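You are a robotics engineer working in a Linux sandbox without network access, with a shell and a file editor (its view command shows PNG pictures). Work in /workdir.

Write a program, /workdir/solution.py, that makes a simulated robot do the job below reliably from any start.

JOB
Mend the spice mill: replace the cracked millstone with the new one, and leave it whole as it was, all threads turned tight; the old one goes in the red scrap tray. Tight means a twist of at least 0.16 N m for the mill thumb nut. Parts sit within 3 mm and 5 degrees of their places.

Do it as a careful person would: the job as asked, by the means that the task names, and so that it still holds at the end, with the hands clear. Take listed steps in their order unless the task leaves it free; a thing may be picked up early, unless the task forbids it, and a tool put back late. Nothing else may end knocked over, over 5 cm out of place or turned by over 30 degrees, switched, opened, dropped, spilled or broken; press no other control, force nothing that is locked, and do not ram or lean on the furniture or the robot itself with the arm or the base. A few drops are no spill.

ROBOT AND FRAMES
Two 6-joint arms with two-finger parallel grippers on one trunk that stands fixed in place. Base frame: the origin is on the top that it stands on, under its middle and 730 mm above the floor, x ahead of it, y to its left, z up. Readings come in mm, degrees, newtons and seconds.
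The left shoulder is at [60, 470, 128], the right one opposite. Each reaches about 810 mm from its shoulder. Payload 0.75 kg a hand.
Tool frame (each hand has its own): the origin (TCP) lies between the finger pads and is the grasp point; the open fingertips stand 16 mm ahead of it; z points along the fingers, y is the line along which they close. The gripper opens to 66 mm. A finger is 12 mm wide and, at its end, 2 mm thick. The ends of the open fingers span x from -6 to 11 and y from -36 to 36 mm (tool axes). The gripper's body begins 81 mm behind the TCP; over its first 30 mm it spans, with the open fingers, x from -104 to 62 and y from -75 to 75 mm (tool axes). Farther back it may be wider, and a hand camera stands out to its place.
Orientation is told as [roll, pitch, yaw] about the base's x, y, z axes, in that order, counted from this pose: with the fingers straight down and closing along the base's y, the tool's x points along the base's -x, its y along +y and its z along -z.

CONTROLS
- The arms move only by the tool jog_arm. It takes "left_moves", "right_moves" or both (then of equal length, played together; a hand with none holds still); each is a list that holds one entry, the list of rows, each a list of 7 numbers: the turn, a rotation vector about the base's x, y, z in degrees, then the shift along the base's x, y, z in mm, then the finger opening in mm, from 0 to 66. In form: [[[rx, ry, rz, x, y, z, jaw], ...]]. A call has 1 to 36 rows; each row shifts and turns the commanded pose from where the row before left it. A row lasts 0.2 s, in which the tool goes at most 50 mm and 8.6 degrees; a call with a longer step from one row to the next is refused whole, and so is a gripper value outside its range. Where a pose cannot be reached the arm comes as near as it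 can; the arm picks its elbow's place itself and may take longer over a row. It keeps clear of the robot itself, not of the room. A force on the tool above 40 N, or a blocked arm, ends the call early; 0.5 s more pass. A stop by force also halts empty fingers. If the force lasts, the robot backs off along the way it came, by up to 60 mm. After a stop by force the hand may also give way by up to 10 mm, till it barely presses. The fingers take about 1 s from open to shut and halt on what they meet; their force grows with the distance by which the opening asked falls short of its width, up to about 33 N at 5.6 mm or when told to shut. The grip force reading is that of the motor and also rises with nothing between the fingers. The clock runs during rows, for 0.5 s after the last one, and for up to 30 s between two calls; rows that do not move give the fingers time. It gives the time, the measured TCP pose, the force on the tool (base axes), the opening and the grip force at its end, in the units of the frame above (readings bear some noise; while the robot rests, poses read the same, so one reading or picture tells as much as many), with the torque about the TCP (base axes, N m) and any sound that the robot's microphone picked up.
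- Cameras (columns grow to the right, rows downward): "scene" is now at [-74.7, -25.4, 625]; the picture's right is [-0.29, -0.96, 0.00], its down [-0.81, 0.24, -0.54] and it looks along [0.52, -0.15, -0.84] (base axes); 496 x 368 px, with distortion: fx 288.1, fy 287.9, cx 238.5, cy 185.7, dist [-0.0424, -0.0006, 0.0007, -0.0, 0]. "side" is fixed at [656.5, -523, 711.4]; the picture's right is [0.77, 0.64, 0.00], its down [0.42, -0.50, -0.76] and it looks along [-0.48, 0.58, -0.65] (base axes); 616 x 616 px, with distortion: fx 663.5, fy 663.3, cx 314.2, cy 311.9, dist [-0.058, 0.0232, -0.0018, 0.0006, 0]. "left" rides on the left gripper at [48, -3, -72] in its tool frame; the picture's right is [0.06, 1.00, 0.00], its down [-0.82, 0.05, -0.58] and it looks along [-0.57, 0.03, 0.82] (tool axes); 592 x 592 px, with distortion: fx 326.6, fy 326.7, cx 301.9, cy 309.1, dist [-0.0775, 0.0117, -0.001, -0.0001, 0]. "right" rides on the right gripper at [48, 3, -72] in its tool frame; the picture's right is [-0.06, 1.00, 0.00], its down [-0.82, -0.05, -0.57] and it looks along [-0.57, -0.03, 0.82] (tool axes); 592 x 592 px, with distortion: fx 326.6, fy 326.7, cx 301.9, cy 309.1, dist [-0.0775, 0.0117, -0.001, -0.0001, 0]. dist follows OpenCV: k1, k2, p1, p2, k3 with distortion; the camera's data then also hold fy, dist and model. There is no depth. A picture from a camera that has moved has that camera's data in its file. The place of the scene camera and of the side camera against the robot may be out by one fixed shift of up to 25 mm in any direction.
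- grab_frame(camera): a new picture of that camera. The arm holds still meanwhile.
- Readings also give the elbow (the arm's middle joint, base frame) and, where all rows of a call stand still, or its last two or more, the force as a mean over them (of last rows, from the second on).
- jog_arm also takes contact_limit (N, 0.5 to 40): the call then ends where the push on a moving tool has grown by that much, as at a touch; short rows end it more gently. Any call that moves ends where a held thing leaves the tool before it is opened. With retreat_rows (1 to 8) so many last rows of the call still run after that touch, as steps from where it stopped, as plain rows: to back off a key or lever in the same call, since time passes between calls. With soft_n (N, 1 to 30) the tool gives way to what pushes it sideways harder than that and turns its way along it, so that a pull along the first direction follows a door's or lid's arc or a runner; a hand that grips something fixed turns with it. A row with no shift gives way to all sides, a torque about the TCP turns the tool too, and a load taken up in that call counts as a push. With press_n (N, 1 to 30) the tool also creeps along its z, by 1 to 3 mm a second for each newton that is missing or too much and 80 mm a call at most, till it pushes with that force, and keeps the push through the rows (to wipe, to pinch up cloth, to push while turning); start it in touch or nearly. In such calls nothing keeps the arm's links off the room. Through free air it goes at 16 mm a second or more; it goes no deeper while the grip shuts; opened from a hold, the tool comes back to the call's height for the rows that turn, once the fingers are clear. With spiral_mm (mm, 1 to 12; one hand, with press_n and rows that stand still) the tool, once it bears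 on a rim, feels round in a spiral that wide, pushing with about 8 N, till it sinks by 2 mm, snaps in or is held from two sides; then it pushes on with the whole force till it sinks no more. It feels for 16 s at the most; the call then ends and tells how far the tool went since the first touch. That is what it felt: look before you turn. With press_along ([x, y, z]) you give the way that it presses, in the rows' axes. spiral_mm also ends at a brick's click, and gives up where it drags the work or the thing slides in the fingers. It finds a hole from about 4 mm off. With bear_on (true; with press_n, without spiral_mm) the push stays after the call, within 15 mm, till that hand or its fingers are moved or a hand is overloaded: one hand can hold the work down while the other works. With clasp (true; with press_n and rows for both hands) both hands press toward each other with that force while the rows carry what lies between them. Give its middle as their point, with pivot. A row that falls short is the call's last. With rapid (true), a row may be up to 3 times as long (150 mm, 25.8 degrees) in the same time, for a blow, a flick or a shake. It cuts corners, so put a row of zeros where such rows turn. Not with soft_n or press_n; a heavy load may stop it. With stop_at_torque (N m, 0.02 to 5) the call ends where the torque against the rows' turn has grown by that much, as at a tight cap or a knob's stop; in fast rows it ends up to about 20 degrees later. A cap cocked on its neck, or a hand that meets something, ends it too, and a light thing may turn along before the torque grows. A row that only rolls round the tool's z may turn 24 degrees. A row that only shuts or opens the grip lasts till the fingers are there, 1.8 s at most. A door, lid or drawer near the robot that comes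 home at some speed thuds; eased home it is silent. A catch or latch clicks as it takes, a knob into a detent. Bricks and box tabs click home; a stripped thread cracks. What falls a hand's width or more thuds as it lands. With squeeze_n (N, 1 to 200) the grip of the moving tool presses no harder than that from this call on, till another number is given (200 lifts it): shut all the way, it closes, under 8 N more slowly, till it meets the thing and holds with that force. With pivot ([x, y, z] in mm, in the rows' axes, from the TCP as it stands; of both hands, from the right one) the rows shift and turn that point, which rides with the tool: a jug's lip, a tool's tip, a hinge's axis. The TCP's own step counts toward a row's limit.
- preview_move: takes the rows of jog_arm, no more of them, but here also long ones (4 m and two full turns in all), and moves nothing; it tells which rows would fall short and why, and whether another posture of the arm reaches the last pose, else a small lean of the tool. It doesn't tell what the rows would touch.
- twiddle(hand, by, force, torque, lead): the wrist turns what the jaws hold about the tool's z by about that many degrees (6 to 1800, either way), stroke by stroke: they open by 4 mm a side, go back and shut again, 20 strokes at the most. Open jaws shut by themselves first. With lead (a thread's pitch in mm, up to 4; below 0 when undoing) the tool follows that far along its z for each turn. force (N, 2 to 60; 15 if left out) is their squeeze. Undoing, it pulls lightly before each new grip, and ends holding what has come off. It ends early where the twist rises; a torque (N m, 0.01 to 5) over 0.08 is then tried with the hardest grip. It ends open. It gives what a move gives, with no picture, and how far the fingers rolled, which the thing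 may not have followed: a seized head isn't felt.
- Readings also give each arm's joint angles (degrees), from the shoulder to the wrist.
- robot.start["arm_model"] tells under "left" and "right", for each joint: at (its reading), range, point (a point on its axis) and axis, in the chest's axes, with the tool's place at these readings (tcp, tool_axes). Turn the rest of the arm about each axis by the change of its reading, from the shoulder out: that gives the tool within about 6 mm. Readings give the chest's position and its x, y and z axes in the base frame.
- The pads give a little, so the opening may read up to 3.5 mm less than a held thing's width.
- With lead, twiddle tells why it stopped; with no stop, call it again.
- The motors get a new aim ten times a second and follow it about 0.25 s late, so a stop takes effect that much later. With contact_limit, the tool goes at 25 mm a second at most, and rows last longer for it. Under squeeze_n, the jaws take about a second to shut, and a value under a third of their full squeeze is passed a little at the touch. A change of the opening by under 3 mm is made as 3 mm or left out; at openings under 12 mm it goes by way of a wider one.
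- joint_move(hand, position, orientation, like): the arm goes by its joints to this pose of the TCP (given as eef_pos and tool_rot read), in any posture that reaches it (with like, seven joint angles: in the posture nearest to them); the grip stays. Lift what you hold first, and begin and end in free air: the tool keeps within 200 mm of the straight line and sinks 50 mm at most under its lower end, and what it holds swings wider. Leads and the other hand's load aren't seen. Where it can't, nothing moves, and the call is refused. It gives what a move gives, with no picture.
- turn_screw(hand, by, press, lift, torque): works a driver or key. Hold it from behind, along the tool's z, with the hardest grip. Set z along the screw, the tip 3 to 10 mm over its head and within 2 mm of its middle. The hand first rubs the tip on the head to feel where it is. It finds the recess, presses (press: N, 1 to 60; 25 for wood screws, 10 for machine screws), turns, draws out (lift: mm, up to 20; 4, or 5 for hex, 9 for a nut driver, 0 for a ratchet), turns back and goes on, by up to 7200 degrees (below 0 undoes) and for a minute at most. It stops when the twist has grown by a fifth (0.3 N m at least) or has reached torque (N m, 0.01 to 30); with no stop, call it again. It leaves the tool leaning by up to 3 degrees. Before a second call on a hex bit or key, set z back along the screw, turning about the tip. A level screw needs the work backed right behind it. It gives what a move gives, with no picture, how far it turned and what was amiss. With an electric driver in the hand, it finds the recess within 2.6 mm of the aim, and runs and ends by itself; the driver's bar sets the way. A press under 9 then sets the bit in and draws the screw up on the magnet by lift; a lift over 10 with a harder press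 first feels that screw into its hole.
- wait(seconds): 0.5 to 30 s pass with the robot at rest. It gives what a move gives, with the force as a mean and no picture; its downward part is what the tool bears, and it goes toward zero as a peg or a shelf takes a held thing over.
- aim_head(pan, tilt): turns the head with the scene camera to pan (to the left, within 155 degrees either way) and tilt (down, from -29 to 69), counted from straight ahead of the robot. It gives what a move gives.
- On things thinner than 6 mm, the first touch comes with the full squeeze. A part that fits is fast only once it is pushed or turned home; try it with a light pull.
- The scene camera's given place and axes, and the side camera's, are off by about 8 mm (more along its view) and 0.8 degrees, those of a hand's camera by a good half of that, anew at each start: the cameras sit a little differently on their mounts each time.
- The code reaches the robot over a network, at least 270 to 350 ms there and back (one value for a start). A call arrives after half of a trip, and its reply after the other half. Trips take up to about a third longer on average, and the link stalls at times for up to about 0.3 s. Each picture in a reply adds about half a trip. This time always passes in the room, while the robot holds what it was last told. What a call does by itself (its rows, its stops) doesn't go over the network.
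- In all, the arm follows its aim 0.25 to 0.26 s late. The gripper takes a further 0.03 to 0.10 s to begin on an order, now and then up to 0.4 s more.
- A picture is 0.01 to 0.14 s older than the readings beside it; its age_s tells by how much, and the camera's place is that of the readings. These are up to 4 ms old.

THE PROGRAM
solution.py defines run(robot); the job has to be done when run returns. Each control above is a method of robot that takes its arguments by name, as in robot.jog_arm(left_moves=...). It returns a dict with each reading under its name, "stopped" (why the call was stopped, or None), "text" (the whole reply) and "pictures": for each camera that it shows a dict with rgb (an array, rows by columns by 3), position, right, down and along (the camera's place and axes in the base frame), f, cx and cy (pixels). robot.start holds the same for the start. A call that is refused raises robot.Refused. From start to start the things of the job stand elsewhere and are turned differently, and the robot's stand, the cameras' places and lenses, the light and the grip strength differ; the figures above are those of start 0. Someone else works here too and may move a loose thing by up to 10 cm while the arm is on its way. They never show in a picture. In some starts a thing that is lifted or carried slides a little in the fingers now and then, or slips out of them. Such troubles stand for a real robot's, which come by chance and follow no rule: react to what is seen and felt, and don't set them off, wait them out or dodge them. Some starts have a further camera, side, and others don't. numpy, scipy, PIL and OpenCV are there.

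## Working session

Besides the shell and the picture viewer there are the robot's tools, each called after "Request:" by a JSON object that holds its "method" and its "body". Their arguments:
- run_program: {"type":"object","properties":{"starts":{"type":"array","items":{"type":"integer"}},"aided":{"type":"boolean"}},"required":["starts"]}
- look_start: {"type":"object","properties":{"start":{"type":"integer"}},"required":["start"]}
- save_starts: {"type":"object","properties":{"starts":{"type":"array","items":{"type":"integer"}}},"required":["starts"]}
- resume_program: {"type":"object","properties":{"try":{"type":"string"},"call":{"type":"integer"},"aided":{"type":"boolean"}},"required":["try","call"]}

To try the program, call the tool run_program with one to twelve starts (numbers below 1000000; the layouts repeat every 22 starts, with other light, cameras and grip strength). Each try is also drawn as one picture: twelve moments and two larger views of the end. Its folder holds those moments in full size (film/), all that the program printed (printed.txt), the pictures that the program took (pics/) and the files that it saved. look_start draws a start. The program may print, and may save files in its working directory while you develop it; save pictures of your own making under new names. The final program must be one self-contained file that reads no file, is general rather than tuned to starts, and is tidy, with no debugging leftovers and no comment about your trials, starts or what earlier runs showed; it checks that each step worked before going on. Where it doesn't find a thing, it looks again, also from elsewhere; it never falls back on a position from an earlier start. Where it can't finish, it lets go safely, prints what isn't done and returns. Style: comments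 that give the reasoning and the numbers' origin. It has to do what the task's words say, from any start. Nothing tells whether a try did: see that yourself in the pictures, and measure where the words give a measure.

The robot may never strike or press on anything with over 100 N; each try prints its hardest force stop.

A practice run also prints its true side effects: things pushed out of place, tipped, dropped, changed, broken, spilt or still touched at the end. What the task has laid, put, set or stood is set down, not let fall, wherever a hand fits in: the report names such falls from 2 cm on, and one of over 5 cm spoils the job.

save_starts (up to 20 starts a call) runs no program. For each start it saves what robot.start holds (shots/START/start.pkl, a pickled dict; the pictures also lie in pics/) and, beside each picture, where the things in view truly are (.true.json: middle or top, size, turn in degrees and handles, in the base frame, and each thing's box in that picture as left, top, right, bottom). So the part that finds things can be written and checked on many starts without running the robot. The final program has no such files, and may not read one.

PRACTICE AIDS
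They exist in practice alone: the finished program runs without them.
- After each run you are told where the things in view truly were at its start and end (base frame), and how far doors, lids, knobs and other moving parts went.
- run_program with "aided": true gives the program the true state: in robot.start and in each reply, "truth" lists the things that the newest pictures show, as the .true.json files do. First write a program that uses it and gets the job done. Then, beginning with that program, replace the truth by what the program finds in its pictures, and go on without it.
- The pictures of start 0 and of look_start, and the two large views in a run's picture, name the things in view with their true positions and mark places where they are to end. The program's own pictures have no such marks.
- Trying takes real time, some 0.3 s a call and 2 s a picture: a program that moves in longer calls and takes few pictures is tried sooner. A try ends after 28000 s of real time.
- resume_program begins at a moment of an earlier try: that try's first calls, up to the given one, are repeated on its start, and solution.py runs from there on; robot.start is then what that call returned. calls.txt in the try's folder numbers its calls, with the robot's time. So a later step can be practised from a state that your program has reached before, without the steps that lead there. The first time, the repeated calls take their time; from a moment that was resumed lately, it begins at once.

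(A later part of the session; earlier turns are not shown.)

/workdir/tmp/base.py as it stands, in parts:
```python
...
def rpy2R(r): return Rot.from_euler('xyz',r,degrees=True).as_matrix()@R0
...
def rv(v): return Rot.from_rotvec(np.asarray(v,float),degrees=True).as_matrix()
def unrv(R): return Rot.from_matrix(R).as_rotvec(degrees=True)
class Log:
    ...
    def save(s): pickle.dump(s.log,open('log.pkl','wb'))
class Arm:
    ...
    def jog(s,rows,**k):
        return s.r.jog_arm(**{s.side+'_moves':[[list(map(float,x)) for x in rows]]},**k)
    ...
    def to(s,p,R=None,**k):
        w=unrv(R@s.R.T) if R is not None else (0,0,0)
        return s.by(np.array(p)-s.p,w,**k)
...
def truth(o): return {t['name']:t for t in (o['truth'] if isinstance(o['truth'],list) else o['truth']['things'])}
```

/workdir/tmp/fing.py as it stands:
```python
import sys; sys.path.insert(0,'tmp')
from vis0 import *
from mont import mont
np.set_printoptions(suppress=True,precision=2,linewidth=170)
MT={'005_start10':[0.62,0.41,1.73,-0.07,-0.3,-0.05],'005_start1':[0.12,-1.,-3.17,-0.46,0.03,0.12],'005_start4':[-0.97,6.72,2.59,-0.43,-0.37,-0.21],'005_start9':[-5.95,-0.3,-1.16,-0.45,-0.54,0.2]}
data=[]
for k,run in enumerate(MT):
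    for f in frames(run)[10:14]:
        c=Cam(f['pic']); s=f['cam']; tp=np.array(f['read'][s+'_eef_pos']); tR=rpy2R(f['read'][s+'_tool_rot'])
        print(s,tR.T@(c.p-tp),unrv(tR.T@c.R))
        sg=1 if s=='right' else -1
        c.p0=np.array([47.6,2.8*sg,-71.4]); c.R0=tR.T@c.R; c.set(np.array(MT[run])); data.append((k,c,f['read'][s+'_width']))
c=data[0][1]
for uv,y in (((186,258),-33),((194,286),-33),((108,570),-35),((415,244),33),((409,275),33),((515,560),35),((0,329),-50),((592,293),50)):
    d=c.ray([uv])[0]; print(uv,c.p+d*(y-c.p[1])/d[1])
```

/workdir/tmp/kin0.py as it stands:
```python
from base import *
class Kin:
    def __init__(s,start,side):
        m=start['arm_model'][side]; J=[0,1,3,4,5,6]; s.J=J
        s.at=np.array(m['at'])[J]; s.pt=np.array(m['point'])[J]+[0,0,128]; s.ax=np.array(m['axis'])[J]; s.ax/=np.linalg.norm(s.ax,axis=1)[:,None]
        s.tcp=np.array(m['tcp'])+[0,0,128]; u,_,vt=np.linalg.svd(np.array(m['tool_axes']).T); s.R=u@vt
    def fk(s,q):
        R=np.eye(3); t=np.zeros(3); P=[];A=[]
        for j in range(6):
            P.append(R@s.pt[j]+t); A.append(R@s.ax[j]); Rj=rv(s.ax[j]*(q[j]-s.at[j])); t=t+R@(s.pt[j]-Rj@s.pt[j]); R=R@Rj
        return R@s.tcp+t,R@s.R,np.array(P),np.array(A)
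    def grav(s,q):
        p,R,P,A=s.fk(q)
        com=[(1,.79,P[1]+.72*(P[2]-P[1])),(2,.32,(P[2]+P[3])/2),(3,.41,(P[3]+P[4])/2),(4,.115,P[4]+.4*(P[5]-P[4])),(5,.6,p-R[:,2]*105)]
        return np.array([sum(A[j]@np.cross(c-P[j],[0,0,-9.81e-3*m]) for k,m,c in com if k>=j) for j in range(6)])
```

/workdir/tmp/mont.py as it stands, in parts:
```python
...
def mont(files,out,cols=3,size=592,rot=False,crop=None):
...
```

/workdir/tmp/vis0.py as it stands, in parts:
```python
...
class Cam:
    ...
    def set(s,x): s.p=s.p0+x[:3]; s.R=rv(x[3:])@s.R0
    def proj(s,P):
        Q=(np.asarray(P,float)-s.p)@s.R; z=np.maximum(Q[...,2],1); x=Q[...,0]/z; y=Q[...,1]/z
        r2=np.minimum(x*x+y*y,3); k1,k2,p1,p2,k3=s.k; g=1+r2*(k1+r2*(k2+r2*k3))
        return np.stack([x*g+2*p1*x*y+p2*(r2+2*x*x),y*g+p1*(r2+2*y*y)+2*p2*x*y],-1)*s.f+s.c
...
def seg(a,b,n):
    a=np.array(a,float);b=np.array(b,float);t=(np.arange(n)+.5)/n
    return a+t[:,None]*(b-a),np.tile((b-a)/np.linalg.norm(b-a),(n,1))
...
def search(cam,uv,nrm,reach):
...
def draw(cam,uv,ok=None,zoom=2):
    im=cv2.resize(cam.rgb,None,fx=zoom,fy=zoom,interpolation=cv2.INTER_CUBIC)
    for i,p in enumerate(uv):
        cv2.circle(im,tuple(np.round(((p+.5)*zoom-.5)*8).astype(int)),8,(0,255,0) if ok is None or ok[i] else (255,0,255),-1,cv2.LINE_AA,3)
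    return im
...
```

```bash
cd /workdir; sed -i 's/^        print(s,tR.*//' tmp/fing.py; python3 - <<'E'
s=open('/workdir/tmp/fing.py').read()
s=s[:s.index('c=data[0][1]')]+'''
F0=np.array([8,0,16, -2,0,16, -17,2,-50, 8,2,16, 18,17,-25.])
def pts(F,w):
    A,B,C,A2,D=F.reshape(5,3); P=[];T=[]
    for sg in (-1,1):
        for a,b,n,lo,hi in ((A,B,8,.15,.85),(B,C,24,.03,1),(A2,D,20,.04,1)):
            p,t=seg(a+lo*(b-a),a+hi*(b-a),n); P.append((p+[0,w/2,0])*[1,sg,1]); T.append(t*[1,sg,1])
    return np.vstack(P),np.vstack(T)
def match(c,F,w,reach):
    P,T=pts(F,w); uv=c.proj(P); tt=c.proj(P+.1*T)-uv; tt/=np.linalg.norm(tt,axis=1)[:,None]; n=tt[:,::-1]*[1,-1]
    off,st=search(c,uv,n,reach); ok=(st>8)&(uv>6).all(1)&(uv<586).all(1); return ok,uv+off[:,None]*n,n,uv,off
M0=np.array(list(MT.values())); v=np.r_[F0,M0.ravel()]
for reach in (14,10,6,4,3,2,2):
    for k,c,w in data: c.set(v[15+6*k:][:6])
    ms=[match(c,v[:15],w,reach) for k,c,w in data]
    def f(v):
        out=[(v[:15]-F0)*np.array([.01,.01,30, .01,.01,1, .01,.01,30, .01,.3,1, .01,.01,30]),((v[15:].reshape(4,6)-M0)*[3,3,.5,5,5,5]).ravel()]
        for (k,c,w),m in zip(data,ms):
            c.set(v[15+6*k:][:6]); out.append(((c.proj(pts(v[:15],w)[0])-m[1])*m[2]).sum(1)[m[0]])
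        return np.concatenate(out)
    s=least_squares(f,v,loss='soft_l1',f_scale=.7); v=s.x
print(v[:15].reshape(5,3)); print(v[15:].reshape(4,6)); print(M0); print(np.percentile(abs(s.fun),[50,90]))
ims=[]
for (k,c,w),m in zip(data,ms): ims.append(draw(c,m[3],m[0]&(abs(m[4])<.7))[400:])
mont([ims[i] for i in (0,3,9,14)],'tmp/m.png',2,800)
'''
open('/workdir/tmp/fing.py','w').write(s)
E
python3 tmp/fing.py
```

```text
[[ 21.81   0.09  16.  ]
 [ -1.52  -0.09  15.85]
 [-25.78   6.69 -50.  ]
 [  8.37   1.35  15.97]
 [ 16.44  19.53 -25.  ]]
[[ 0.91  0.97  1.44  0.06 -0.35  0.2 ]
 [-0.22 -0.53 -1.98 -0.49  0.03  0.38]
 [-0.99  6.59  2.65 -0.53 -0.38 -0.48]
 [-5.92  0.69 -1.96 -0.17 -0.47  0.32]]
[[ 0.62  0.41  1.73 -0.07 -0.3  -0.05]
 [ 0.12 -1.   -3.17 -0.46  0.03  0.12]
 [-0.97  6.72  2.59 -0.43 -0.37 -0.21]
 [-5.95 -0.3  -1.16 -0.45 -0.54  0.2 ]]
[0.15 0.37]
```

View /workdir/tmp/m.png

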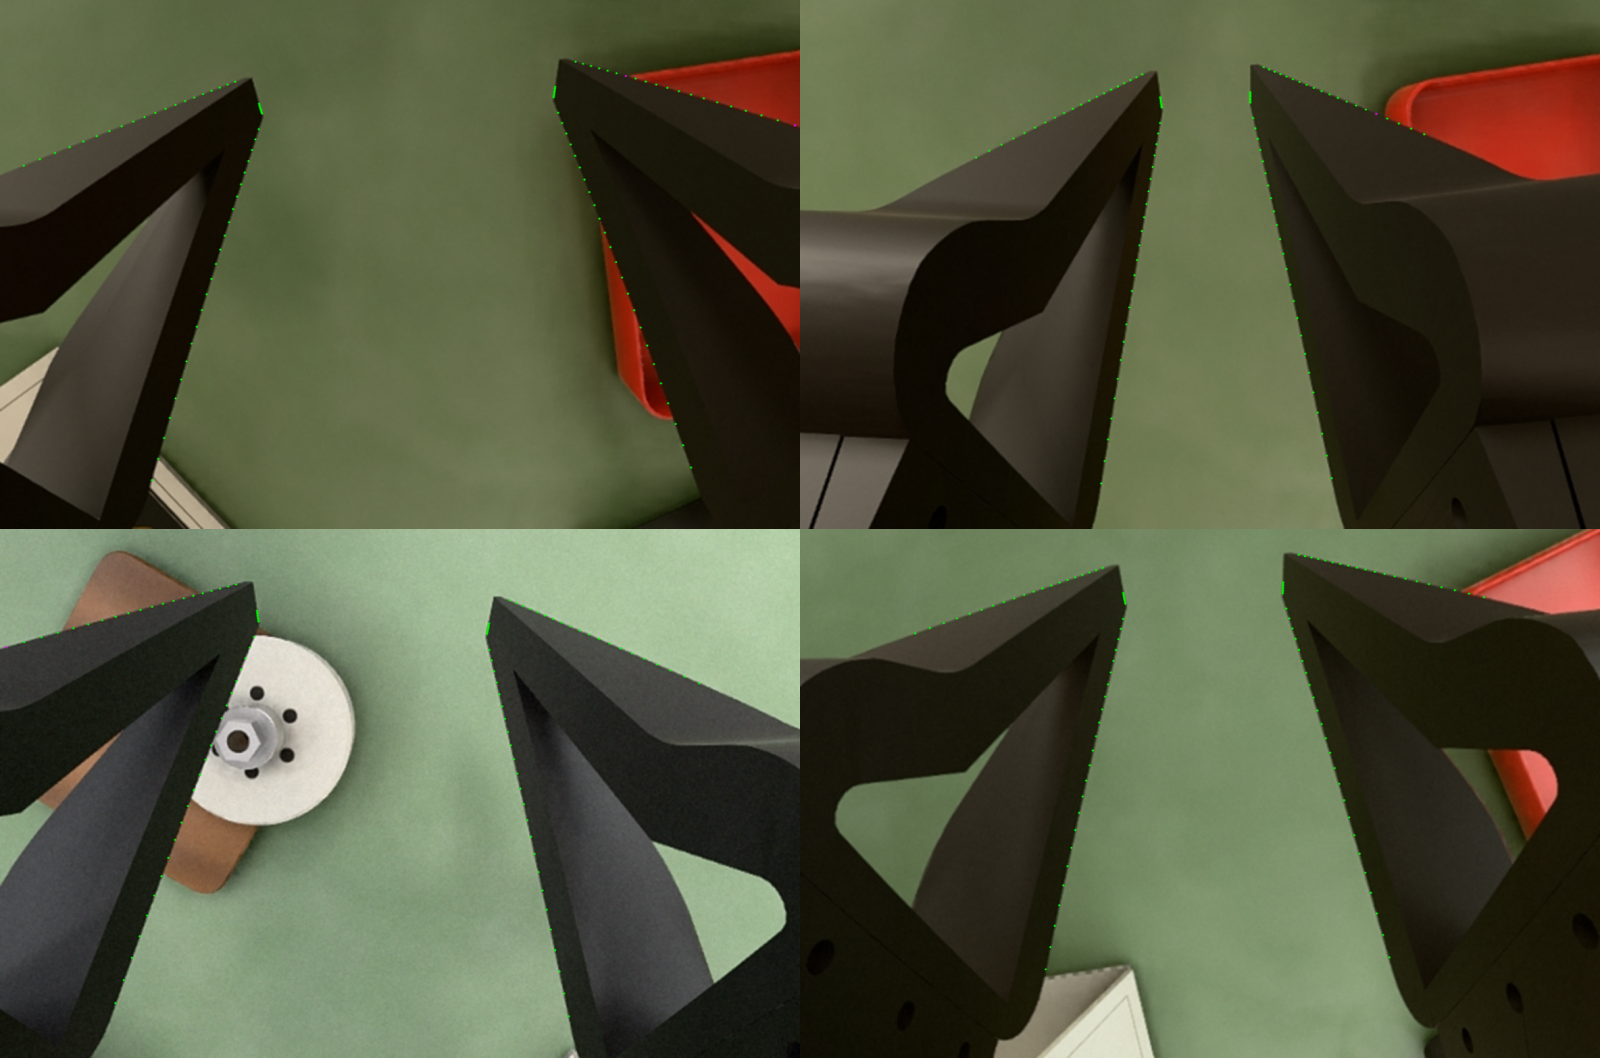

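```bash
cd /workdir; cat > tmp/ident.py <<'E'
import sys; sys.path.insert(0,'tmp')
from vis0 import *
from kin0 import Kin
import matplotlib
E
python3 -c "import matplotlib" 2>&1; cat > tmp/ident.py <<'E'
import sys; sys.path.insert(0,'tmp')
from vis0 import *
from kin0 import Kin
np.set_printoptions(suppress=True,precision=2,linewidth=190)
def jac(K,q):
    p,R,P,A=K.fk(q); return np.vstack([np.cross(A,p-P).T*np.pi/180,A.T])
def ik(K,p,R,q):
    for _ in range(8):
        p1,R1,_,_=K.fk(q); q=q+np.linalg.solve(jac(K,q),np.r_[p-p1,unrv(R@R1.T)])
    return q
def ident(run,side,show=False):
    L=pickle.load(open(f'runs/{run}/log.pkl','rb')); st=L[0][2]; K=Kin(st,side); rec=[]
    for n,k,o in L[1:]:
        if n=='jog_arm' and side+'_moves' in k: rec.append((k[side+'_moves'][0],o))
    def series(x):
        p=np.array(st[side+'_eef_pos'])+x[:3]; R=rv(x[3:6])@rpy2R(st[side+'_tool_rot']); out=[]
        for rows,o in rec:
            for r in rows: p=p+r[3:6]; R=rv(r[:3])@R
            q=np.array(o[side+'_joint angles'])[K.J]; q=ik(K,np.array(o[side+'_eef_pos']),rpy2R(o[side+'_tool_rot']),q); J=jac(K,q)
            tau=J[:3].T@o[side+'_wrist_force']*180/np.pi/1000+J[3:].T@o[side+'_wrist_torque']
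            out.append(np.r_[ik(K,p,R,q)-q,tau,K.grav(q),q])
        return np.array(out)
    def f(x):
        S=series(x); return ((S[:,:6]+S[:,6:12]*x[6:12]+S[:,12:18]*np.r_[0,x[12:14],0,0,0])*[1,1,1,.4,.4,.2]).ravel()
    s=least_squares(f,np.zeros(14),max_nfev=5); S=series(s.x)
    print(run,'cmd0',s.x[:6],'deg/Nm',s.x[6:12],'grav',s.x[12:],'rms',np.sqrt((s.fun.reshape(-1,6)**2).mean(0)))
    print('  lag 5/95',np.percentile(S[:,:6],5,axis=0),np.percentile(S[:,:6],95,axis=0)); print('  tau 5/95',np.percentile(S[:,6:12],5,axis=0),np.percentile(S[:,6:12],95,axis=0))
    if show:
        for i in range(1,len(S),show): print(S[i,:6],S[i,6:12],S[i,18:]-S[i-1,18:])
if __name__=='__main__':
    ident('004_start10','right',2)
    for r,s in (('005_start10','right'),('005_start1','left'),('005_start4','left'),('005_start9','right')): ident(r,s)
E
python3 tmp/ident.py
```

```text
Traceback (most recent call last):
  File "<string>", line 1, in <module>
    import matplotlib
ModuleNotFoundError: No module named 'matplotlib'
004_start10 cmd0 [-1.88 -6.76  0.44 -0.26  0.24  0.05] deg/Nm [ 0.03 -0.55  0.43  0.07 -0.29  2.38] grav [ 0.23 -0.42] rms [0.12 0.48 0.27 0.02 0.07 0.03]
  lag 5/95 [-0.24 -2.6   0.69 -0.09 -0.42 -0.21] [ 0.14 -0.77  2.13  0.06  0.37  0.19]
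  tau 5/95 [-0.35 -0.65 -1.5  -0.17 -1.1  -0.03] [0.4  0.7  1.55 0.2  0.99 0.02]
[ 0.2  -0.56  0.43 -0.09  0.13 -0.17] [0.14 0.16 0.91 0.03 0.73 0.02] [ 12.13  15.96 -11.4    0.37  -5.64 -17.34]
[-0.21 -0.63  0.58 -0.08  0.34 -0.17] [ 0.26  0.53  1.55  0.15  1.   -0.  ] [-0.08  0.06 -0.1   0.    0.04 -0.08]
[-0.25 -0.81  0.84 -0.09  0.26 -0.21] [0.13 0.58 1.67 0.11 1.09 0.  ] [-0.22  0.11 -0.17  0.    0.06 -0.21]
[ 0.   -1.13  1.3  -0.09  0.11 -0.06] [0.28 0.13 0.74 0.17 0.53 0.01] [-0.01  0.19 -0.31  0.    0.12 -0.01]
[ 0.04 -1.35  1.66 -0.09 -0.02  0.08] [-0.13  0.13  0.21 -0.08  0.15 -0.03] [ 0.18  0.04 -0.14 -0.    0.1   0.18]
[ 0.12 -1.61  1.92 -0.01 -0.1   0.16] [-0.2   0.35 -0.08 -0.05 -0.28 -0.02] [ 0.22 -0.01  0.04 -0.   -0.03  0.22]
[ 0.12 -1.8   1.52 -0.02 -0.07  0.17] [ 0.1  -0.26 -1.13  0.09 -0.77 -0.02] [ 0.17 -0.06  0.56  0.01 -0.21  0.17]
[ 0.12 -2.02  1.65 -0.03 -0.12  0.16] [ 0.45 -0.28 -0.91  0.22 -0.63 -0.05] [ 0.19  0.04 -0.07  0.    0.04  0.19]
[-0.23 -1.97  1.6  -0.03 -0.13 -0.19] [ 0.4  -0.28 -0.69  0.2  -0.4  -0.01] [-0.04 -0.   -0.03  0.    0.04  0.06]
[-0.13 -1.77  1.33 -0.03 -0.04 -0.18] [-0.08 -0.04 -0.63  0.02 -0.49  0.01] [-0.2   0.05 -0.11 -0.    0.07 -0.2 ]
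[-0.25 -1.43  0.82  0.05  0.19 -0.3 ] [ 0.02  0.54  0.41  0.03  0.03 -0.01] [-0.1  -0.11  0.16 -0.07 -0.11 -0.11]
[-0.06 -0.96  1.1  -0.01  0.07 -0.12] [-0.35  0.64  1.59 -0.11  1.    0.01] [-0.02  0.44 -0.89  0.    0.44 -0.02]
[ 0.08 -0.97  1.   -0.01  0.19  0.02] [-0.08  0.09  1.1  -0.07  0.91 -0.05] [ 0.    0.51 -0.67  0.    0.16  0.  ]
[ 0.05 -1.57  1.86 -0.01 -0.08 -0.  ] [-0.2  -0.37 -0.87 -0.08 -0.53 -0.02] [ 0.    0.01  0.09 -0.   -0.09  0.  ]
[-0.07 -2.52  2.18 -0.03 -0.43 -0.13] [-0.29 -0.85 -1.57 -0.12 -0.88  0.03] [ 0.    0.04  0.63  0.01 -0.11  0.  ]
[-0.15 -2.54  2.07  0.04 -0.38 -0.2 ] [ 0.38  0.09 -1.28  0.18 -1.13 -0.  ] [ 0.03 -0.57  0.81 -0.07 -0.3   0.02]
[-0.16 -2.62  2.07  0.04 -0.29 -0.21] [ 0.02  0.01 -1.34  0.06 -1.1   0.03] [-0.06 -0.4   0.68 -0.   -0.28 -0.06]
[-0.11 -2.59  2.12 -0.02 -0.3  -0.07] [-0.05 -0.04 -1.26 -0.05 -1.   -0.01] [-0.05 -0.47  0.64 -0.   -0.16 -0.05]
[-0.04 -1.97  1.14 -0.02  0.05  0.  ] [-0.08  0.56 -0.21 -0.03 -0.48 -0.  ] [-0.01 -0.19  0.14  0.07 -0.02 -0.01]
[ 0.07 -1.01  0.86 -0.01  0.36  0.12] [-0.11  0.03  1.01 -0.05  0.79  0.01] [ 0.04 -0.02 -0.76 -0.01  0.21  0.04]
[ 0.13 -0.88  0.78  0.06  0.38  0.19] [ 0.16  0.25  1.17  0.06  0.82 -0.03] [ 0.06  0.39 -0.67 -0.    0.27  0.07]
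[ 0.08 -1.    1.    0.06  0.29  0.14] [ 0.08  0.36  1.06  0.02  0.68 -0.01] [ 0.03  0.29 -0.95  0.    0.66  0.03]
[ 0.1  -1.15  1.38  0.06  0.05  0.16] [0.11 0.7  1.33 0.07 0.73 0.02] [ 0.04  0.22 -0.92 -0.07  0.63  0.03]
[ 0.09 -1.21  1.83  0.06 -0.34  0.14] [-0.33 -0.65 -0.22 -0.14  0.23  0.  ] [ 0.    0.02 -0.04 -0.    0.01  0.  ]
[ 0.11 -1.39  2.01 -0.01 -0.26  0.15] [-0.06 -0.58 -0.59 -0.   -0.14  0.  ] [-0.01 -0.    0.41  0.   -0.26 -0.01]
[ 0.15 -1.5   2.1  -0.01 -0.39  0.19] [-0.   -0.64 -0.7  -0.01 -0.19 -0.02] [-0.06 -0.05  0.5   0.07 -0.38 -0.05]
[ 0.06 -1.64  2.04  0.06 -0.26  0.11] [ 0.16 -0.68 -0.83  0.08 -0.27  0.02] [ 0.04 -0.05  0.49 -0.   -0.43  0.04]
[ 0.08 -1.76  1.98  0.05 -0.36  0.12] [ 0.08 -0.44 -1.06  0.08 -0.6   0.01] [-0.    0.04  0.51  0.   -0.27 -0.01]
[ 0.1  -1.69  1.56 -0.02  0.06  0.15] [-0.13 -0.4  -0.28 -0.06 -0.07 -0.02] [ 0.01 -0.06  0.15 -0.   -0.09  0.01]
[ 0.07 -1.58  1.09  0.05  0.21  0.12] [ 0.19  0.48  0.98  0.08  0.53 -0.02] [-0.   -0.05 -0.39  0.    0.44  0.  ]
[ 0.05 -1.58  0.88  0.05  0.28  0.11] [-0.45  0.91  1.06 -0.23  0.33 -0.01] [ 0.02  0.09 -0.33 -0.07  0.31  0.01]
[ 0.03 -1.47  0.8   0.05  0.39  0.08] [-0.07  0.53  0.74 -0.02  0.29 -0.01] [ 0.05 -0.09  0.1  -0.07 -0.08  0.04]
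005_start10 cmd0 [-1.52 -2.01  4.95  0.8  -0.65  0.  ] deg/Nm [-0.09 -0.46  0.37  0.46 -0.09 -1.69] grav [ 0.2  -0.07] rms [0.21 0.43 0.41 0.12 0.1  0.06]
  lag 5/95 [-0.36 -1.78 -0.44 -0.38 -0.4  -0.4 ] [ 0.29 -0.46  0.88  0.47  0.1   0.51]
  tau 5/95 [-0.23 -0.36 -0.95 -0.17 -0.73 -0.02] [0.33 0.69 1.35 0.14 0.77 0.02]
005_start1 cmd0 [-1.7   1.49  5.89 -0.8  -0.66 -0.02] deg/Nm [-0.05 -0.03  0.43  0.93 -0.06  1.64] grav [0.1  0.13] rms [0.14 0.5  0.24 0.07 0.12 0.05]
  lag 5/95 [-0.27 -1.25 -1.04 -0.32 -0.39 -0.28] [0.24 0.11 0.17 0.25 0.46 0.35]
  tau 5/95 [-0.35 -0.33 -1.05 -0.15 -0.61 -0.06] [0.33 0.54 1.17 0.21 0.73 0.05]
005_start4 cmd0 [-2.46  6.15 10.82 -0.88 -0.5  -0.03] deg/Nm [ 0.78 -0.44 -0.01 -0.06  0.1   1.14] grav [ 0.29 -0.22] rms [0.22 0.44 0.23 0.09 0.08 0.05]
  lag 5/95 [-0.29 -2.23  0.27 -0.33 -0.28 -0.53] [ 0.28 -0.81  0.94  0.28  0.22  0.29]
  tau 5/95 [-0.12 -0.43 -1.37 -0.03 -0.85 -0.03] [0.33 0.92 1.49 0.16 1.   0.02]
005_start9 cmd0 [-0.67  1.06  4.79  0.34 -0.83  0.  ] deg/Nm [-0.48 -0.27  0.37  0.49 -0.07  0.8 ] grav [0.11 0.21] rms [0.19 0.53 0.32 0.08 0.1  0.07]
  lag 5/95 [-0.22 -1.36 -1.49 -0.31 -0.29 -0.43] [0.3  0.09 0.08 0.26 0.43 0.54]
  tau 5/95 [-0.15 -0.23 -1.14 -0.13 -0.75 -0.04] [0.29 0.77 1.26 0.11 0.71 0.03]
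```

```bash
cd /workdir; cat > tmp/ctl0.py <<'E'
class Kin:
    def __init__(s,start,side):
        m=start['arm_model'][side]; J=[0,1,3,4,5,6]; s.J=J
        s.at=np.array(m['at'])[J]; s.pt=np.array(m['point'])[J]+[0,0,128]; s.ax=np.array(m['axis'])[J]; s.ax/=np.linalg.norm(s.ax,axis=1)[:,None]
        s.tcp=np.array(m['tcp'])+[0,0,128]; u,_,vt=np.linalg.svd(np.array(m['tool_axes']).T); s.R=u@vt
    def fk(s,q):
        R=np.eye(3); t=np.zeros(3); P=[];A=[]
        for j in range(6):
            P.append(R@s.pt[j]+t); A.append(R@s.ax[j]); Rj=rv(s.ax[j]*(q[j]-s.at[j])); t=t+R@(s.pt[j]-Rj@s.pt[j]); R=R@Rj
        return R@s.tcp+t,R@s.R,np.array(P),np.array(A)
    def ik(s,p,R,q):
        for _ in range(8):
            p1,R1,P,A=s.fk(q); J=np.vstack([np.cross(A,p1-P).T*np.pi/180,A.T]); d=np.linalg.solve(J,np.r_[p-p1,unrv(R@R1.T)]); q=q+d
            if abs(d).max()<1e-3: break
        return q
class Arm2(Arm):
    def __init__(s,r,side):
        Arm.__init__(s,r,side); s.K=Kin(r.start,side); s.L=np.zeros(6); s.d=np.array([.2,.7,.55,.1,.3,.2])
    @property
    def q(s): return s.K.ik(s.p,s.R,np.array(s.r.last[s.side+'_joint angles'])[s.K.J])
    def play(s,qs,**k):
        P=[s.K.fk(q)[:2] for q in qs]
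        return s.jog([[*unrv(b[1]@a[1].T),*(b[0]-a[0]),s.jaw] for a,b in zip(P,P[1:])],**k)
    def go(s,p,R,step=20,hold=2,relax=True):
        q=s.q; p0,R0_=s.p,s.R; w=unrv(R@R0_.T); n=int(np.ceil(max(np.linalg.norm(p-p0)/step,np.linalg.norm(w)/6,1e-3))); qs=[q+s.L]; q0=q
        for i in range(1,n+1):
            q1=s.K.ik(p0+(p-p0)*i/n,rv(w*i/n)@R0_,q); s.L=np.clip(s.L+(q1-q)*15,-s.d,s.d); q=q1; qs.append(q+s.L)
        qs+=[qs[-1]]*hold
        if relax: qs.append(q); s.L=s.L*0
        o=s.play(qs); s.e=q-s.q
        return o
    def band(s,A=2.):
        q=s.q; a=np.array([.6,1,-1,.6,.6,.6])*A; out=[]
        s.play([q,q+a,q+a])
        for sg in (-1,1,-1,1):
            q1=s.q; s.play([q-sg*a,q,q+sg*a,q+sg*a,q+sg*a]); out.append((2*abs(a)-abs(s.q-q1))/2)
        s.d=np.mean(out,0); s.L=s.d*np.sign(a); return out
E
cat > tmp/e4.py <<'E'
def run(robot):
    r=Log(robot); F=open('out.txt','w'); np.set_printoptions(suppress=True,precision=2,linewidth=190)
    try:
        T=truth(r.start); m=np.array(T['spice mill base']['centre'])*[1,1,0]
        side='left' if m[1]>0 else 'right'; sg=1 if side=='left' else -1
        A=Arm2(r,side); B=Arm(r,'right' if side=='left' else 'left')
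        B.to([300,-400*sg,320])
        R=rpy2R([0,0,-70*sg])
        A.to([230,130*sg,280],R)
        for p in ([200,280*sg,120],m+[0,0,250]):
            A.to(np.array(p)*[1,1,0]+[0,0,250],R); A.to(p,R)
            for o in A.band(): print('band',o,file=F)
        A.d*=.9
        rng=np.random.default_rng(0)
        for k in range(7):
            t=m+[0,0,250]+rng.uniform(-1,1,3)*[20,4,2][k%3]
            s=''
            for i in range(4):
                A.go(t,R); s+=f' {A.p-t}'
            print(s,unrv(A.R@R.T),file=F)
        A.go(m+[0,0,270],R);A.go(m+[0,0,270],R);A.go(m+[0,0,270],R)
        for z in (260,250,230,210,230,260):
            t=m+[0,0,z]; A.go(t,R,step=5); print('z',z,A.p-t,A.e,r.last[side+'_wrist_force'],file=F)
        r.wait(seconds=5); print('wait',A.p-t,file=F)
    finally:
        r.save(); F.close()
E
cat tmp/base.py tmp/ctl0.py tmp/e4.py > solution.py
```

```text
(no output)
```

Request:
{"method": "run_program", "body": {"starts": [10,1,4], "aided": true}}

```text
start 10: the program ran to its end; ended at 101 s after 54 calls; force stops 0; side effects: none; picture: runs/006_start10/film.png
truly, at the start (base frame, mm): spice mill base middle [171.0, -23.0, 82.0], turned -91.0 degrees; new millstone middle [201.0, 196.0, 28.0], turned -94.0 degrees; drive sleeve middle [171.0, -23.0, 118.0], turned -91.0 degrees; mill hood middle [171.0, -23.0, 68.0], turned -91.0 degrees; mill hopper middle [171.0, -23.0, 110.0], turned -91.0 degrees; mill crank middle [170.0, -56.0, 157.0], turned -91.0 degrees; mill thumb nut middle [171.0, -23.0, 161.0], turned -91.0 degrees; cracked millstone middle [171.0, -23.0, 73.0], turned -91.0 degrees; scrap top [92.0, -226.0, 4.0], turned -106.0 degrees; leaflet middle [472.0, -80.0, 133.0],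 turned -73.0 degrees; red scrap tray middle [92.0, -226.0, 15.0], turned -106.0 degrees
truly, at the end (base frame, mm): spice mill base middle [171.0, -23.0, 82.0], turned -91.0 degrees; new millstone middle [201.0, 196.0, 28.0], turned -94.0 degrees; drive sleeve middle [171.0, -23.0, 118.0], turned -91.0 degrees; mill hood middle [171.0, -23.0, 68.0], turned -91.0 degrees; mill hopper middle [171.0, -23.0, 110.0], turned -91.0 degrees; mill crank middle [170.0, -56.0, 157.0], turned -91.0 degrees; mill thumb nut middle [171.0, -23.0, 161.0], turned -91.0 degrees; cracked millstone middle [171.0, -23.0, 73.0], turned -91.0 degrees; scrap top [92.0, -226.0, 4.0], turned -106.0 degrees; red scrap tray middle [92.0, -226.0, 15.0], turned -106.0 degrees; leaflet middle [472.0, -80.0, 133.0], turned -73.0 degrees; millstone board middle [123.0, 220.0, 5.0], turned -100.0 degrees

start 1: the program ran to its end; ended at 101 s after 54 calls; force stops 0; side effects: none; picture: runs/006_start1/film.png
truly, at the start (base frame, mm): spice mill base middle [148.0, 65.0, 82.0], turned -112.0 degrees; new millstone middle [178.0, 303.0, 31.0], turned -110.0 degrees; drive sleeve middle [148.0, 65.0, 118.0], turned -112.0 degrees; mill hood middle [148.0, 65.0, 68.0], turned -112.0 degrees; mill hopper middle [148.0, 65.0, 110.0], turned -112.0 degrees; mill crank middle [135.0, 34.0, 157.0], turned -112.0 degrees; mill thumb nut middle [148.0, 65.0, 161.0], turned -112.0 degrees; cracked millstone middle [148.0, 65.0, 73.0], turned -112.0 degrees; scrap top [40.0, -182.0, 4.0], turned -57.0 degrees; leaflet middle [435.0, 3.0, 133.0], turned -101.0 degrees; red scrap tray middle [40.0, -182.0, 15.0], turned -57.0 degrees; millstone board middle [109.0, 279.0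, 5.0], turned -114.0 degrees
truly, at the end (base frame, mm): spice mill base middle [148.0, 65.0, 82.0], turned -112.0 degrees; new millstone middle [178.0, 303.0, 31.0], turned -110.0 degrees; drive sleeve middle [148.0, 65.0, 118.0], turned -112.0 degrees; mill hood middle [148.0, 65.0, 68.0], turned -112.0 degrees; mill hopper middle [148.0, 65.0, 110.0], turned -112.0 degrees; mill crank middle [135.0, 34.0, 157.0], turned -112.0 degrees; mill thumb nut middle [148.0, 65.0, 161.0], turned -112.0 degrees; cracked millstone middle [148.0, 65.0, 73.0], turned -112.0 degrees; scrap top [40.0, -182.0, 4.0], turned -57.0 degrees; leaflet middle [435.0, 3.0, 133.0], turned -101.0 degrees; millstone board middle [109.0, 279.0, 5.0], turned -114.0 degrees; red scrap tray middle [40.0, -182.0, 15.0], turned -57.0 degrees

start 4: the program ran to its end; ended at 101 s after 54 calls; force stops 0; side effects: none; picture: runs/006_start4/film.png
truly, at the start (base frame, mm): spice mill base middle [154.0, 3.0, 82.0], turned -116.0 degrees; new millstone middle [195.0, 282.0, 31.0], turned 170.0 degrees; drive sleeve middle [154.0, 3.0, 118.0], turned -116.0 degrees; mill hood middle [154.0, 3.0, 68.0], turned -116.0 degrees; mill hopper middle [154.0, 3.0, 110.0], turned -116.0 degrees; mill crank middle [140.0, -27.0, 157.0], turned -116.0 degrees; mill thumb nut middle [154.0, 3.0, 161.0], turned -116.0 degrees; cracked millstone middle [154.0, 3.0, 73.0], turned -116.0 degrees; scrap top [84.0, -222.0, 4.0], turned -61.0 degrees; leaflet middle [466.0, -46.0, 133.0], turned -103.0 degrees; red scrap tray middle [84.0, -222.0, 15.0], turned -61.0 degrees; millstone board middle [148.0, 260.0, 5.0], turned -95.0 degrees
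truly, at the end (base frame, mm): spice mill base middle [154.0, 3.0, 82.0], turned -116.0 degrees; new millstone middle [195.0, 282.0, 31.0], turned 170.0 degrees; drive sleeve middle [154.0, 3.0, 118.0], turned -116.0 degrees; mill hood middle [154.0, 3.0, 68.0], turned -116.0 degrees; mill hopper middle [154.0, 3.0, 110.0], turned -116.0 degrees; mill crank middle [140.0, -27.0, 157.0], turned -116.0 degrees; mill thumb nut middle [154.0, 3.0, 161.0], turned -116.0 degrees; cracked millstone middle [154.0, 3.0, 73.0], turned -116.0 degrees; scrap top [84.0, -222.0, 4.0], turned -61.0 degrees; red scrap tray middle [84.0, -222.0, 15.0], turned -61.0 degrees; leaflet middle [466.0, -46.0, 133.0], turned -103.0 degrees; millstone board middle [148.0, 260.0, 5.0], turned -95.0 degrees
```

```bash
cd /workdir; cat runs/006_*/out.txt
```

```text
band [0.23 0.52 0.45 0.07 0.26 0.19]
band [0.31 0.61 0.57 0.03 0.43 0.44]
band [0.18 0.56 0.52 0.08 0.28 0.25]
band [0.22 0.46 0.46 0.04 0.25 0.3 ]
band [-0.09  0.7   0.42  0.33  0.24 -0.05]
band [-0.14  0.63  0.31  0.27  0.15 -0.07]
band [-0.07  0.7   0.37  0.22  0.15 -0.04]
band [0.   0.78 0.53 0.29 0.32 0.03]
 [-0.28 -0.19 -1.04] [-0.28 -0.19 -0.74] [-1.28  0.21  1.46] [1.12 0.91 2.16] [ 0.01 -0.32  0.2 ]
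 [ 0.67 -2.21 -1.2 ] [ 0.67 -0.11 -0.4 ] [-0.03  1.29 -0.2 ] [-0.53 -0.21  0.8 ] [-0.09 -0.03 -0.1 ]
 [-1.23  0.08  0.83] [-0.23 -0.02  0.63] [-0.03  0.48 -0.67] [ 0.77 -0.32  0.33] [-0.16  0.15 -0.  ]
 [ 0.8   0.97 -1.21] [-0.2   0.47  1.69] [-0.    0.07 -1.31] [-0.4   0.37  0.69] [ 0.09  0.03 -0.1 ]
 [-0.36 -0.17  1.46] [-0.66 -1.07 -1.24] [ 0.74 -0.57 -0.94] [-1.06 -0.17  1.56] [ 0.03  0.22 -0.1 ]
 [ 1.9  -0.45 -2.37] [-0.6   0.35  0.73] [-0.5   0.05 -0.07] [-0.4   0.75  0.13] [0.19 0.07 0.  ]
 [1.01 0.09 0.37] [-0.19  0.19  0.47] [-0.99 -0.11 -0.43] [ 0.01 -0.81 -0.83] [-0.19 -0.07 -0.2 ]
z 260 [1.4 0.1 0.1] [ 0.08  0.08 -0.1   0.23  0.19  0.12] [-0.8, 1.1, -1.5]
z 250 [ 0.1 -1.6  0.1] [-0.04 -0.27  0.39  0.01 -0.03 -0.04] [0.4, -3.9, 2.0]
z 230 [-0.7  1.9 -0.3] [-0.03  0.28 -0.44 -0.03 -0.04 -0.03] [1.4, -0.9, -0.1]
z 210 [-0.4  1.4 -1.2] [-0.05  0.14 -0.43  0.07  0.07  0.05] [0.4, 0.4, -1.2]
z 230 [-0.8 -1.5  2.6] [-0.03 -0.06  0.58 -0.26 -0.18 -0.25] [0.5, 1.8, -1.5]
z 260 [ 0.4 -0.4 -0.4] [ 0.05 -0.17  0.15 -0.01 -0.09  0.05] [-0.5, 0.2, 0.8]
wait [ 0.5 -0.7 -0.2]
band [0.25 0.54 0.65 0.13 0.43 0.14]
band [0.14 0.33 0.47 0.11 0.36 0.09]
band [-0.03  0.31  0.37  0.31  0.18 -0.05]
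band [0.01 0.44 0.52 0.23 0.28 0.07]
band [-0.06  0.93  0.72  0.3   0.39  0.09]
band [-0.08  0.89  0.7   0.35  0.4   0.13]
band [0.   0.94 0.72 0.3  0.42 0.11]
band [ 0.01  0.51 -0.01  0.17 -0.07  0.02]
 [ 1.92 -0.29  0.26] [ 0.42 -1.09  1.06] [ 0.22 -0.79 -1.84] [-0.28  0.91  2.36] [0.44 0.05 0.1 ]
 [ 0.07 -0.91 -0.2 ] [-0.83  0.09  0.3 ] [-0.53  0.29 -2.6 ] [0.37 0.49 2.1 ] [ 0.34 -0.23 -0.1 ]
 [-0.93  1.18 -2.17] [ 1.17 -1.02 -1.07] [0.57 0.38 1.53] [-0.93 -1.12  1.73] [0.03 0.09 0.  ]
 [ 0.8   1.07 -1.41] [-0.1  -0.33 -0.81] [-0.7  -0.53  1.79] [ 0.7  -0.03 -1.91] [-0.09  0.03  0.3 ]
 [0.04 1.03 0.46] [-0.36  0.53 -2.74] [-0.86 -0.67  3.26] [ 0.24 -0.77 -0.84] [-0.07 -0.19  0.3 ]
 [-0.   -0.35  2.23] [0.6  0.65 0.13] [ 0.4  -0.85  0.83] [ 0.9   0.75 -2.17] [ 0.09 -0.03  0.2 ]
 [ 0.51  0.49 -3.03] [-0.19 -0.21  2.67] [-0.79 -0.81 -2.43] [-0.39  0.49  2.67] [ 0.15 -0.16 -0.1 ]
z 260 [ 1.   0.2 -2.2] [-0.01 -0.18 -0.15  0.29  0.1  -0.03] [0.8, 1.3, 0.7]
z 250 [-0.2 -0.1 -0.8] [-0.06 -0.02 -0.13  0.09  0.04 -0.14] [0.5, 2.6, 0.4]
z 230 [-1.3 -1.2  1.2] [-0.04  0.5  -0.55 -0.18  0.26  0.23] [0.2, 1.8, 0.4]
z 210 [ 0.9 -0.2  0.4] [ 0.06  0.14 -0.14  0.12  0.19  0.07] [0.3, 0.2, 0.0]
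z 230 [0.  0.9 1. ] [ 0.12 -0.57  1.07 -0.34 -0.87  0.06] [-0.1, 0.9, -0.2]
z 260 [ 1.7  0.2 -2. ] [ 0.03 -0.06 -0.3   0.41  0.32 -0.17] [0.0, 0.3, 0.2]
wait [ 0.9  0.5 -0.4]
band [0.26 0.36 0.44 0.11 0.34 0.17]
band [0.2  0.41 0.27 0.   0.09 0.14]
band [0.14 0.43 0.42 0.02 0.17 0.02]
band [0.12 0.35 0.46 0.16 0.21 0.06]
band [0.05 1.03 0.9  0.14 0.46 0.2 ]
band [-0.04  0.98  0.8   0.26  0.49  0.25]
band [-0.05  0.48 -0.15  0.2  -0.1   0.08]
band [-0.05  0.88  0.49  0.21  0.24  0.04]
 [-2.18  0.01  0.56] [-0.18 -1.99 -0.24] [ 0.22  1.21 -1.84] [ 0.82 -0.89  2.06] [-0.38  0.18  0.1 ]
 [ 1.67 -0.11 -2.1 ] [ 0.37 -0.11  0.5 ] [-0.93  0.19  0.4 ] [-0.83  0.79  0.7 ] [-0.06 -0.13  0.1 ]
 [-1.03 -0.42  1.03] [ 0.07 -0.32  0.73] [ 0.37  0.98 -0.47] [ 0.47 -1.22  3.13] [-0.67  0.08  0.1 ]
 [ 1.9   2.57 -4.01] [-0.5   0.07  1.79] [-0.3  -0.83  1.39] [-1.    1.67 -3.91] [0.69 0.15 0.1 ]
 [-0.16 -2.07  0.36] [ 0.04 -2.37 -1.84] [-1.06  1.03  1.36] [-0.26 -0.27 -0.64] [-0.19 -0.07  0.2 ]
 [ 1.8   0.35 -0.27] [1.3  0.75 0.13] [-0.3  -0.35  0.63] [ 0.3   0.85 -0.77] [ 0.26 -0.12 -0.  ]
 [ 0.41 -0.81 -1.83] [-0.49 -0.51  5.77] [-1.69  0.49 -2.93] [-1.29 -0.71  3.87] [-0.41 -0.04 -0.  ]
z 260 [ 0.2 -0.4  0.3] [ 0.06 -0.27  0.51 -0.12 -0.32 -0.08] [0.1, 3.3, -2.2]
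z 250 [-1.2  0.5 -0.1] [-0.17  0.21 -0.37  0.1   0.14  0.06] [0.5, -0.2, -0.8]
z 230 [-1.4  1.2 -1.2] [-0.12  0.26 -0.66 -0.03  0.2   0.07] [0.0, 0.9, -2.2]
z 210 [-0.3 -0.7  1.2] [-0.03  0.08  0.1  -0.05  0.13 -0.14] [0.1, -2.0, 1.3]
z 230 [0.7 0.7 0.7] [ 0.11  0.02  0.11 -0.02 -0.22  0.1 ] [0.1, 2.1, -0.9]
z 260 [ 1.2 -0.8  1.6] [ 0.08 -0.53  1.21  0.1  -0.69  0.11] [-0.1, -2.7, 1.6]
wait [ 1.1 -0.8  1.4]
```

```bash
cd /workdir; cat > tmp/ident2.py <<'E'
import sys; sys.path.insert(0,'tmp')
from ident import *
run,side=sys.argv[1:3]; lo,hi=map(int,sys.argv[3:5])
L=pickle.load(open(f'runs/{run}/log.pkl','rb')); st=L[0][2]; K=Kin(st,side)
p=np.array(st[side+'_eef_pos'])+[-1,0,5]; R=rpy2R([0,0,0]); prev=None
for i,(n,k,o) in enumerate(L[1:]):
    if n=='jog_arm' and side+'_moves' in k:
        q=np.array(o[side+'_joint angles'])[K.J]; q=ik(K,np.array(o[side+'_eef_pos']),rpy2R(o[side+'_tool_rot']),q); C=[]
        for r in k[side+'_moves'][0]:
            p=p+r[3:6]; R=rv(r[:3])@R; C.append(ik(K,p,R,q))
        C=np.array(C)
        if prev is not None and lo<=i<hi:
            pk=C[-2]-prev; 
            print(i,' | '.join(f'{pk[j]:5.2f} {C[-1,j]-prev[j]:5.2f} > {q[j]-prev[j]:5.2f}' for j in (0,1,2,4)), round(o['clock']-t,1))
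        prev=q; t=o['clock']
E
python3 tmp/ident2.py 006_start4 left 6 48
```

```text
6  2.75  2.75 >  2.01 |  4.30  4.30 >  3.18 | -4.27 -4.27 > -3.45 |  1.39  1.39 >  2.22 1.7
7 -1.56 -1.56 > -2.13 | -2.85 -2.85 > -3.14 |  3.27  3.27 >  3.16 | -3.35 -3.35 > -2.06 1.6
8  2.87  2.87 >  2.17 |  4.26  4.26 >  3.30 | -3.98 -3.98 > -3.08 |  1.23  1.23 >  1.97 1.7
9 23.58 24.71 > 24.58 | 39.67 47.01 > 46.59 | -71.35 -85.52 > -83.92 | 30.17 36.95 > 36.57 3.3Traceback (most recent call last):
  File "/workdir/tmp/ident2.py", line 13, in <module>
    pk=C[-2]-prev;
       ~^^^^
IndexError: index -2 is out of bounds for axis 0 with size 1
```

```bash
cd /workdir; sed -i 's/pk=C\[-2\]-prev; /pk=C[max(len(C)-2,0)]-prev/' tmp/ident2.py; python3 tmp/ident2.py 006_start4 left 11 48
```

```text
11  1.36  1.36 >  1.06 |  0.97  0.97 >  0.82 | -2.35 -2.35 > -1.40 |  1.16  1.16 >  1.33 1.2
12 -2.12 -2.12 > -2.30 | -3.78 -3.78 > -1.94 |  2.94  2.94 >  2.20 | -2.53 -2.53 > -1.48 1.6
13  2.60  2.60 >  2.48 |  2.09  2.09 >  2.03 | -3.15 -3.15 > -2.41 |  1.31  1.31 >  1.43 1.7
14 -2.30 -2.30 > -2.50 | -3.88 -3.88 > -3.05 |  3.15  3.15 >  4.30 | -2.47 -2.47 > -2.59 1.6
15  2.62  2.62 >  2.51 |  3.11  3.11 >  2.25 | -5.04 -5.04 > -3.02 |  2.48  2.48 >  1.92 1.6
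16 -1.53 -1.51 > -1.44 |  0.75  0.04 >  0.23 |  1.62  1.09 >  2.10 | -3.61 -3.34 > -3.16 1.8
17 -0.29 -0.26 > -0.11 | -1.04 -0.29 >  0.05 | -0.29 -0.73 >  0.08 | -0.79 -0.55 > -0.71 1.7
18 -0.27 -0.25 > -0.13 | -1.22 -0.48 > -0.18 | -0.20 -0.63 >  0.61 |  0.77  0.51 >  0.37 1.6
19 -0.10 -0.08 > -0.14 |  0.29 -0.25 >  0.14 | -2.12 -1.68 > -0.99 | -0.14  0.12 >  0.11 1.6
20  1.04  1.06 >  0.79 | -3.46 -2.72 > -1.64 | -0.39 -0.73 > -0.73 |  2.99  2.73 >  3.52 1.9
21  0.47  0.48 >  0.23 | -2.60 -1.87 > -0.99 |  1.30  0.88 >  1.11 | -1.91 -1.68 > -1.20 1.6
22  0.21  0.23 >  0.06 |  0.06 -0.68 > -0.10 | -0.88 -0.46 >  0.18 |  0.06 -0.17 > -0.02 1.6
23  0.08  0.10 >  0.05 |  0.46 -0.28 > -0.01 | -1.48 -1.05 > -0.04 |  0.41  0.17 >  0.18 1.8
24 -0.58 -0.56 > -0.50 |  1.21  0.47 >  0.79 | -1.89 -1.46 > -0.74 | -0.47 -0.21 > -0.08 1.6
25 -0.17 -0.15 > -0.08 | -0.78 -0.35 > -0.08 | -0.01 -0.47 >  0.19 | -0.49 -0.24 > -0.19 1.7
26 -0.10 -0.08 > -0.06 |  0.47 -0.23 >  0.07 | -0.09 -0.59 >  0.12 |  0.27  0.03 >  0.32 1.8
27  0.00  0.03 > -0.07 | -0.60 -0.32 > -0.04 | -1.25 -0.77 > -0.65 | -0.76 -0.51 > -0.26 1.7
28 -2.14 -2.12 > -2.49 | -4.40 -3.64 > -3.54 | 10.28  9.83 > 11.01 | -6.46 -6.22 > -6.33 1.8
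29  0.63  0.65 >  0.34 |  0.90  0.15 >  0.26 | -2.81 -2.36 > -1.53 |  0.77  0.53 >  0.76 1.6
30  0.23  0.25 >  0.02 | -0.60 -0.14 > -0.05 |  0.04 -0.42 >  0.15 | -0.86 -0.61 > -0.40 1.6
31  0.14  0.16 >  0.01 |  0.17 -0.08 >  0.01 |  0.13 -0.33 >  1.01 |  0.08 -0.17 > -0.01 1.7
32  2.20  2.23 >  2.14 |  6.07  5.32 >  5.73 | -15.67 -15.21 > -14.45 |  7.87  7.61 >  8.01 1.8
33 -0.00  0.02 >  0.04 | -1.86 -1.11 > -0.32 |  0.92  0.49 >  0.98 | -1.19 -0.95 > -0.84 1.7
34 -0.15 -0.12 > -0.02 | -1.88 -1.15 > -0.40 |  0.13 -0.28 >  0.04 |  0.49  0.21 >  0.75 1.6
35 -0.21 -0.19 > -0.04 | -0.18 -0.71 > -0.18 |  0.43 -0.09 >  0.69 | -1.25 -0.99 > -0.91 1.7
36  0.14  0.17 >  0.05 | -3.06 -2.32 > -1.68 |  2.80  2.37 >  3.05 | -1.48 -1.24 > -1.08 1.6
37  0.37  0.39 >  0.13 | -1.44 -0.70 > -0.08 | -0.19 -0.62 >  0.06 | -0.47 -0.24 >  0.06 1.6
38  0.37  0.39 >  0.10 | -0.42 -0.61 >  0.02 | -0.57 -0.67 > -0.13 | -0.68 -0.43 > -0.13 1.7
39  0.30  0.32 >  0.05 | -0.68 -0.63 > -0.06 |  0.06 -0.41 >  0.37 | -0.26 -0.29 >  0.04 1.6
40  1.14  1.16 >  0.82 | -1.74 -1.00 > -0.27 |  3.95  3.52 >  4.39 | -4.67 -4.43 > -4.46 1.9
41  0.39  0.41 >  0.21 | -1.14 -0.74 > -0.04 | -1.73 -1.21 > -1.41 |  0.76  0.49 >  1.09 1.8
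42  0.03  0.06 >  0.02 | -0.51 -0.69 >  0.02 |  1.79  1.32 >  1.66 | -1.50 -1.25 > -0.81 1.7
43 -0.14 -0.12 > -0.01 | -0.78 -0.71 > -0.05 | -1.40 -0.92 > -1.24 | -0.00 -0.26 >  0.49 1.6
44 -1.31 -1.29 > -1.29 |  3.19  2.45 >  3.11 | -12.24 -11.80 > -11.96 |  8.92  8.69 >  9.28 1.9
45  0.09  0.12 > -0.00 | -1.45 -0.72 > -0.14 | -0.43  0.08 >  0.81 | -0.20 -0.46 > -0.42 1.6
46  0.22  0.24 >  0.03 |  0.27 -0.47 > -0.02 | -2.10 -1.68 > -0.93 |  0.75  0.52 >  0.61 1.6
47  0.28  0.30 >  0.03 | -2.41 -1.66 > -0.84 |  3.96  3.53 >  3.60 | -3.33 -3.10 > -2.60 2.1
```

```bash
cd /workdir; cat > tmp/e5.py <<'E'
def ramp(A,t,R,g=1.,k=1.):
    q=A.q; e=(A.K.ik(t,R,q)-q)*g; L=np.clip(e*8,-A.d*k,A.d*k)
    n=int(np.clip(np.linalg.norm(t-A.p)/1.5,2,12)); s=(1-np.cos(np.arange(1,n+2)/(n+1)*np.pi))/2
    A.play([q]+[q+L*x for x in (.45,.8)]+[q+L+e*x for x in s]+[q+L+e]+[q+e+L*x for x in (.6,.2,0)])
def dith(A,t,R,g=1.,k=1.,per=4,amps=(1.3,1.1,.9,.7,.5)):
    q=A.q; e=(A.K.ik(t,R,q)-q)*g; d=A.d*k*np.array([1,1,-1,1,1,1]); qs=[q]; h=per//2; prev=q
    for i,a in enumerate(list(amps)+[0]):
        nx=q+e+d*a*(-1)**i
        qs+=[prev+(nx-prev)*(1-np.cos(np.pi*(j+1)/h))/2 for j in range(h)]; prev=nx
    A.play(qs)
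def run(robot):
    r=Log(robot); F=open('out.txt','w'); np.set_printoptions(suppress=True,precision=2,linewidth=190)
    try:
        T=truth(r.start); m=np.array(T['spice mill base']['centre'])*[1,1,0]
        side='left' if m[1]>0 else 'right'; sg=1 if side=='left' else -1
        A=Arm2(r,side); B=Arm(r,'right' if side=='left' else 'left')
        B.to([300,-400*sg,320])
        R=rpy2R([0,0,-70*sg])
        A.to([230,130*sg,280],R); A.to(m+[0,0,240],R); A.d=np.array([.17,.75,.55,.1,.3,.15])
        S={'ramp1':lambda t:ramp(A,t,R),'ramp.7':lambda t:ramp(A,t,R,1,.7),'dith4':lambda t:dith(A,t,R),'dith6':lambda t:dith(A,t,R,per=6,amps=(1.6,1.45,1.3,1.15,1,.85,.7)),'dith2':lambda t:dith(A,t,R,per=2,amps=np.linspace(1.6,.3,14)),'dith4b':lambda t:dith(A,t,R,amps=np.linspace(1.4,.4,11))}
        for name,f in S.items():
            rng=np.random.default_rng(0); E=[]
            dith(A,m+[0,0,240],R)
            for k in range(6):
                t=m+[0,0,240]+rng.uniform(-1,1,3)*[7,4,2][k%3]; e=[]
                for i in range(3): f(t); e.append(A.p-t)
                E.append(e)
            print(name,*np.sqrt((np.array(E)**2).mean(0)),file=F)
    finally:
        r.save(); F.close()
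E
cat tmp/base.py tmp/ctl0.py tmp/e5.py > solution.py
```

```text
(no output)
```

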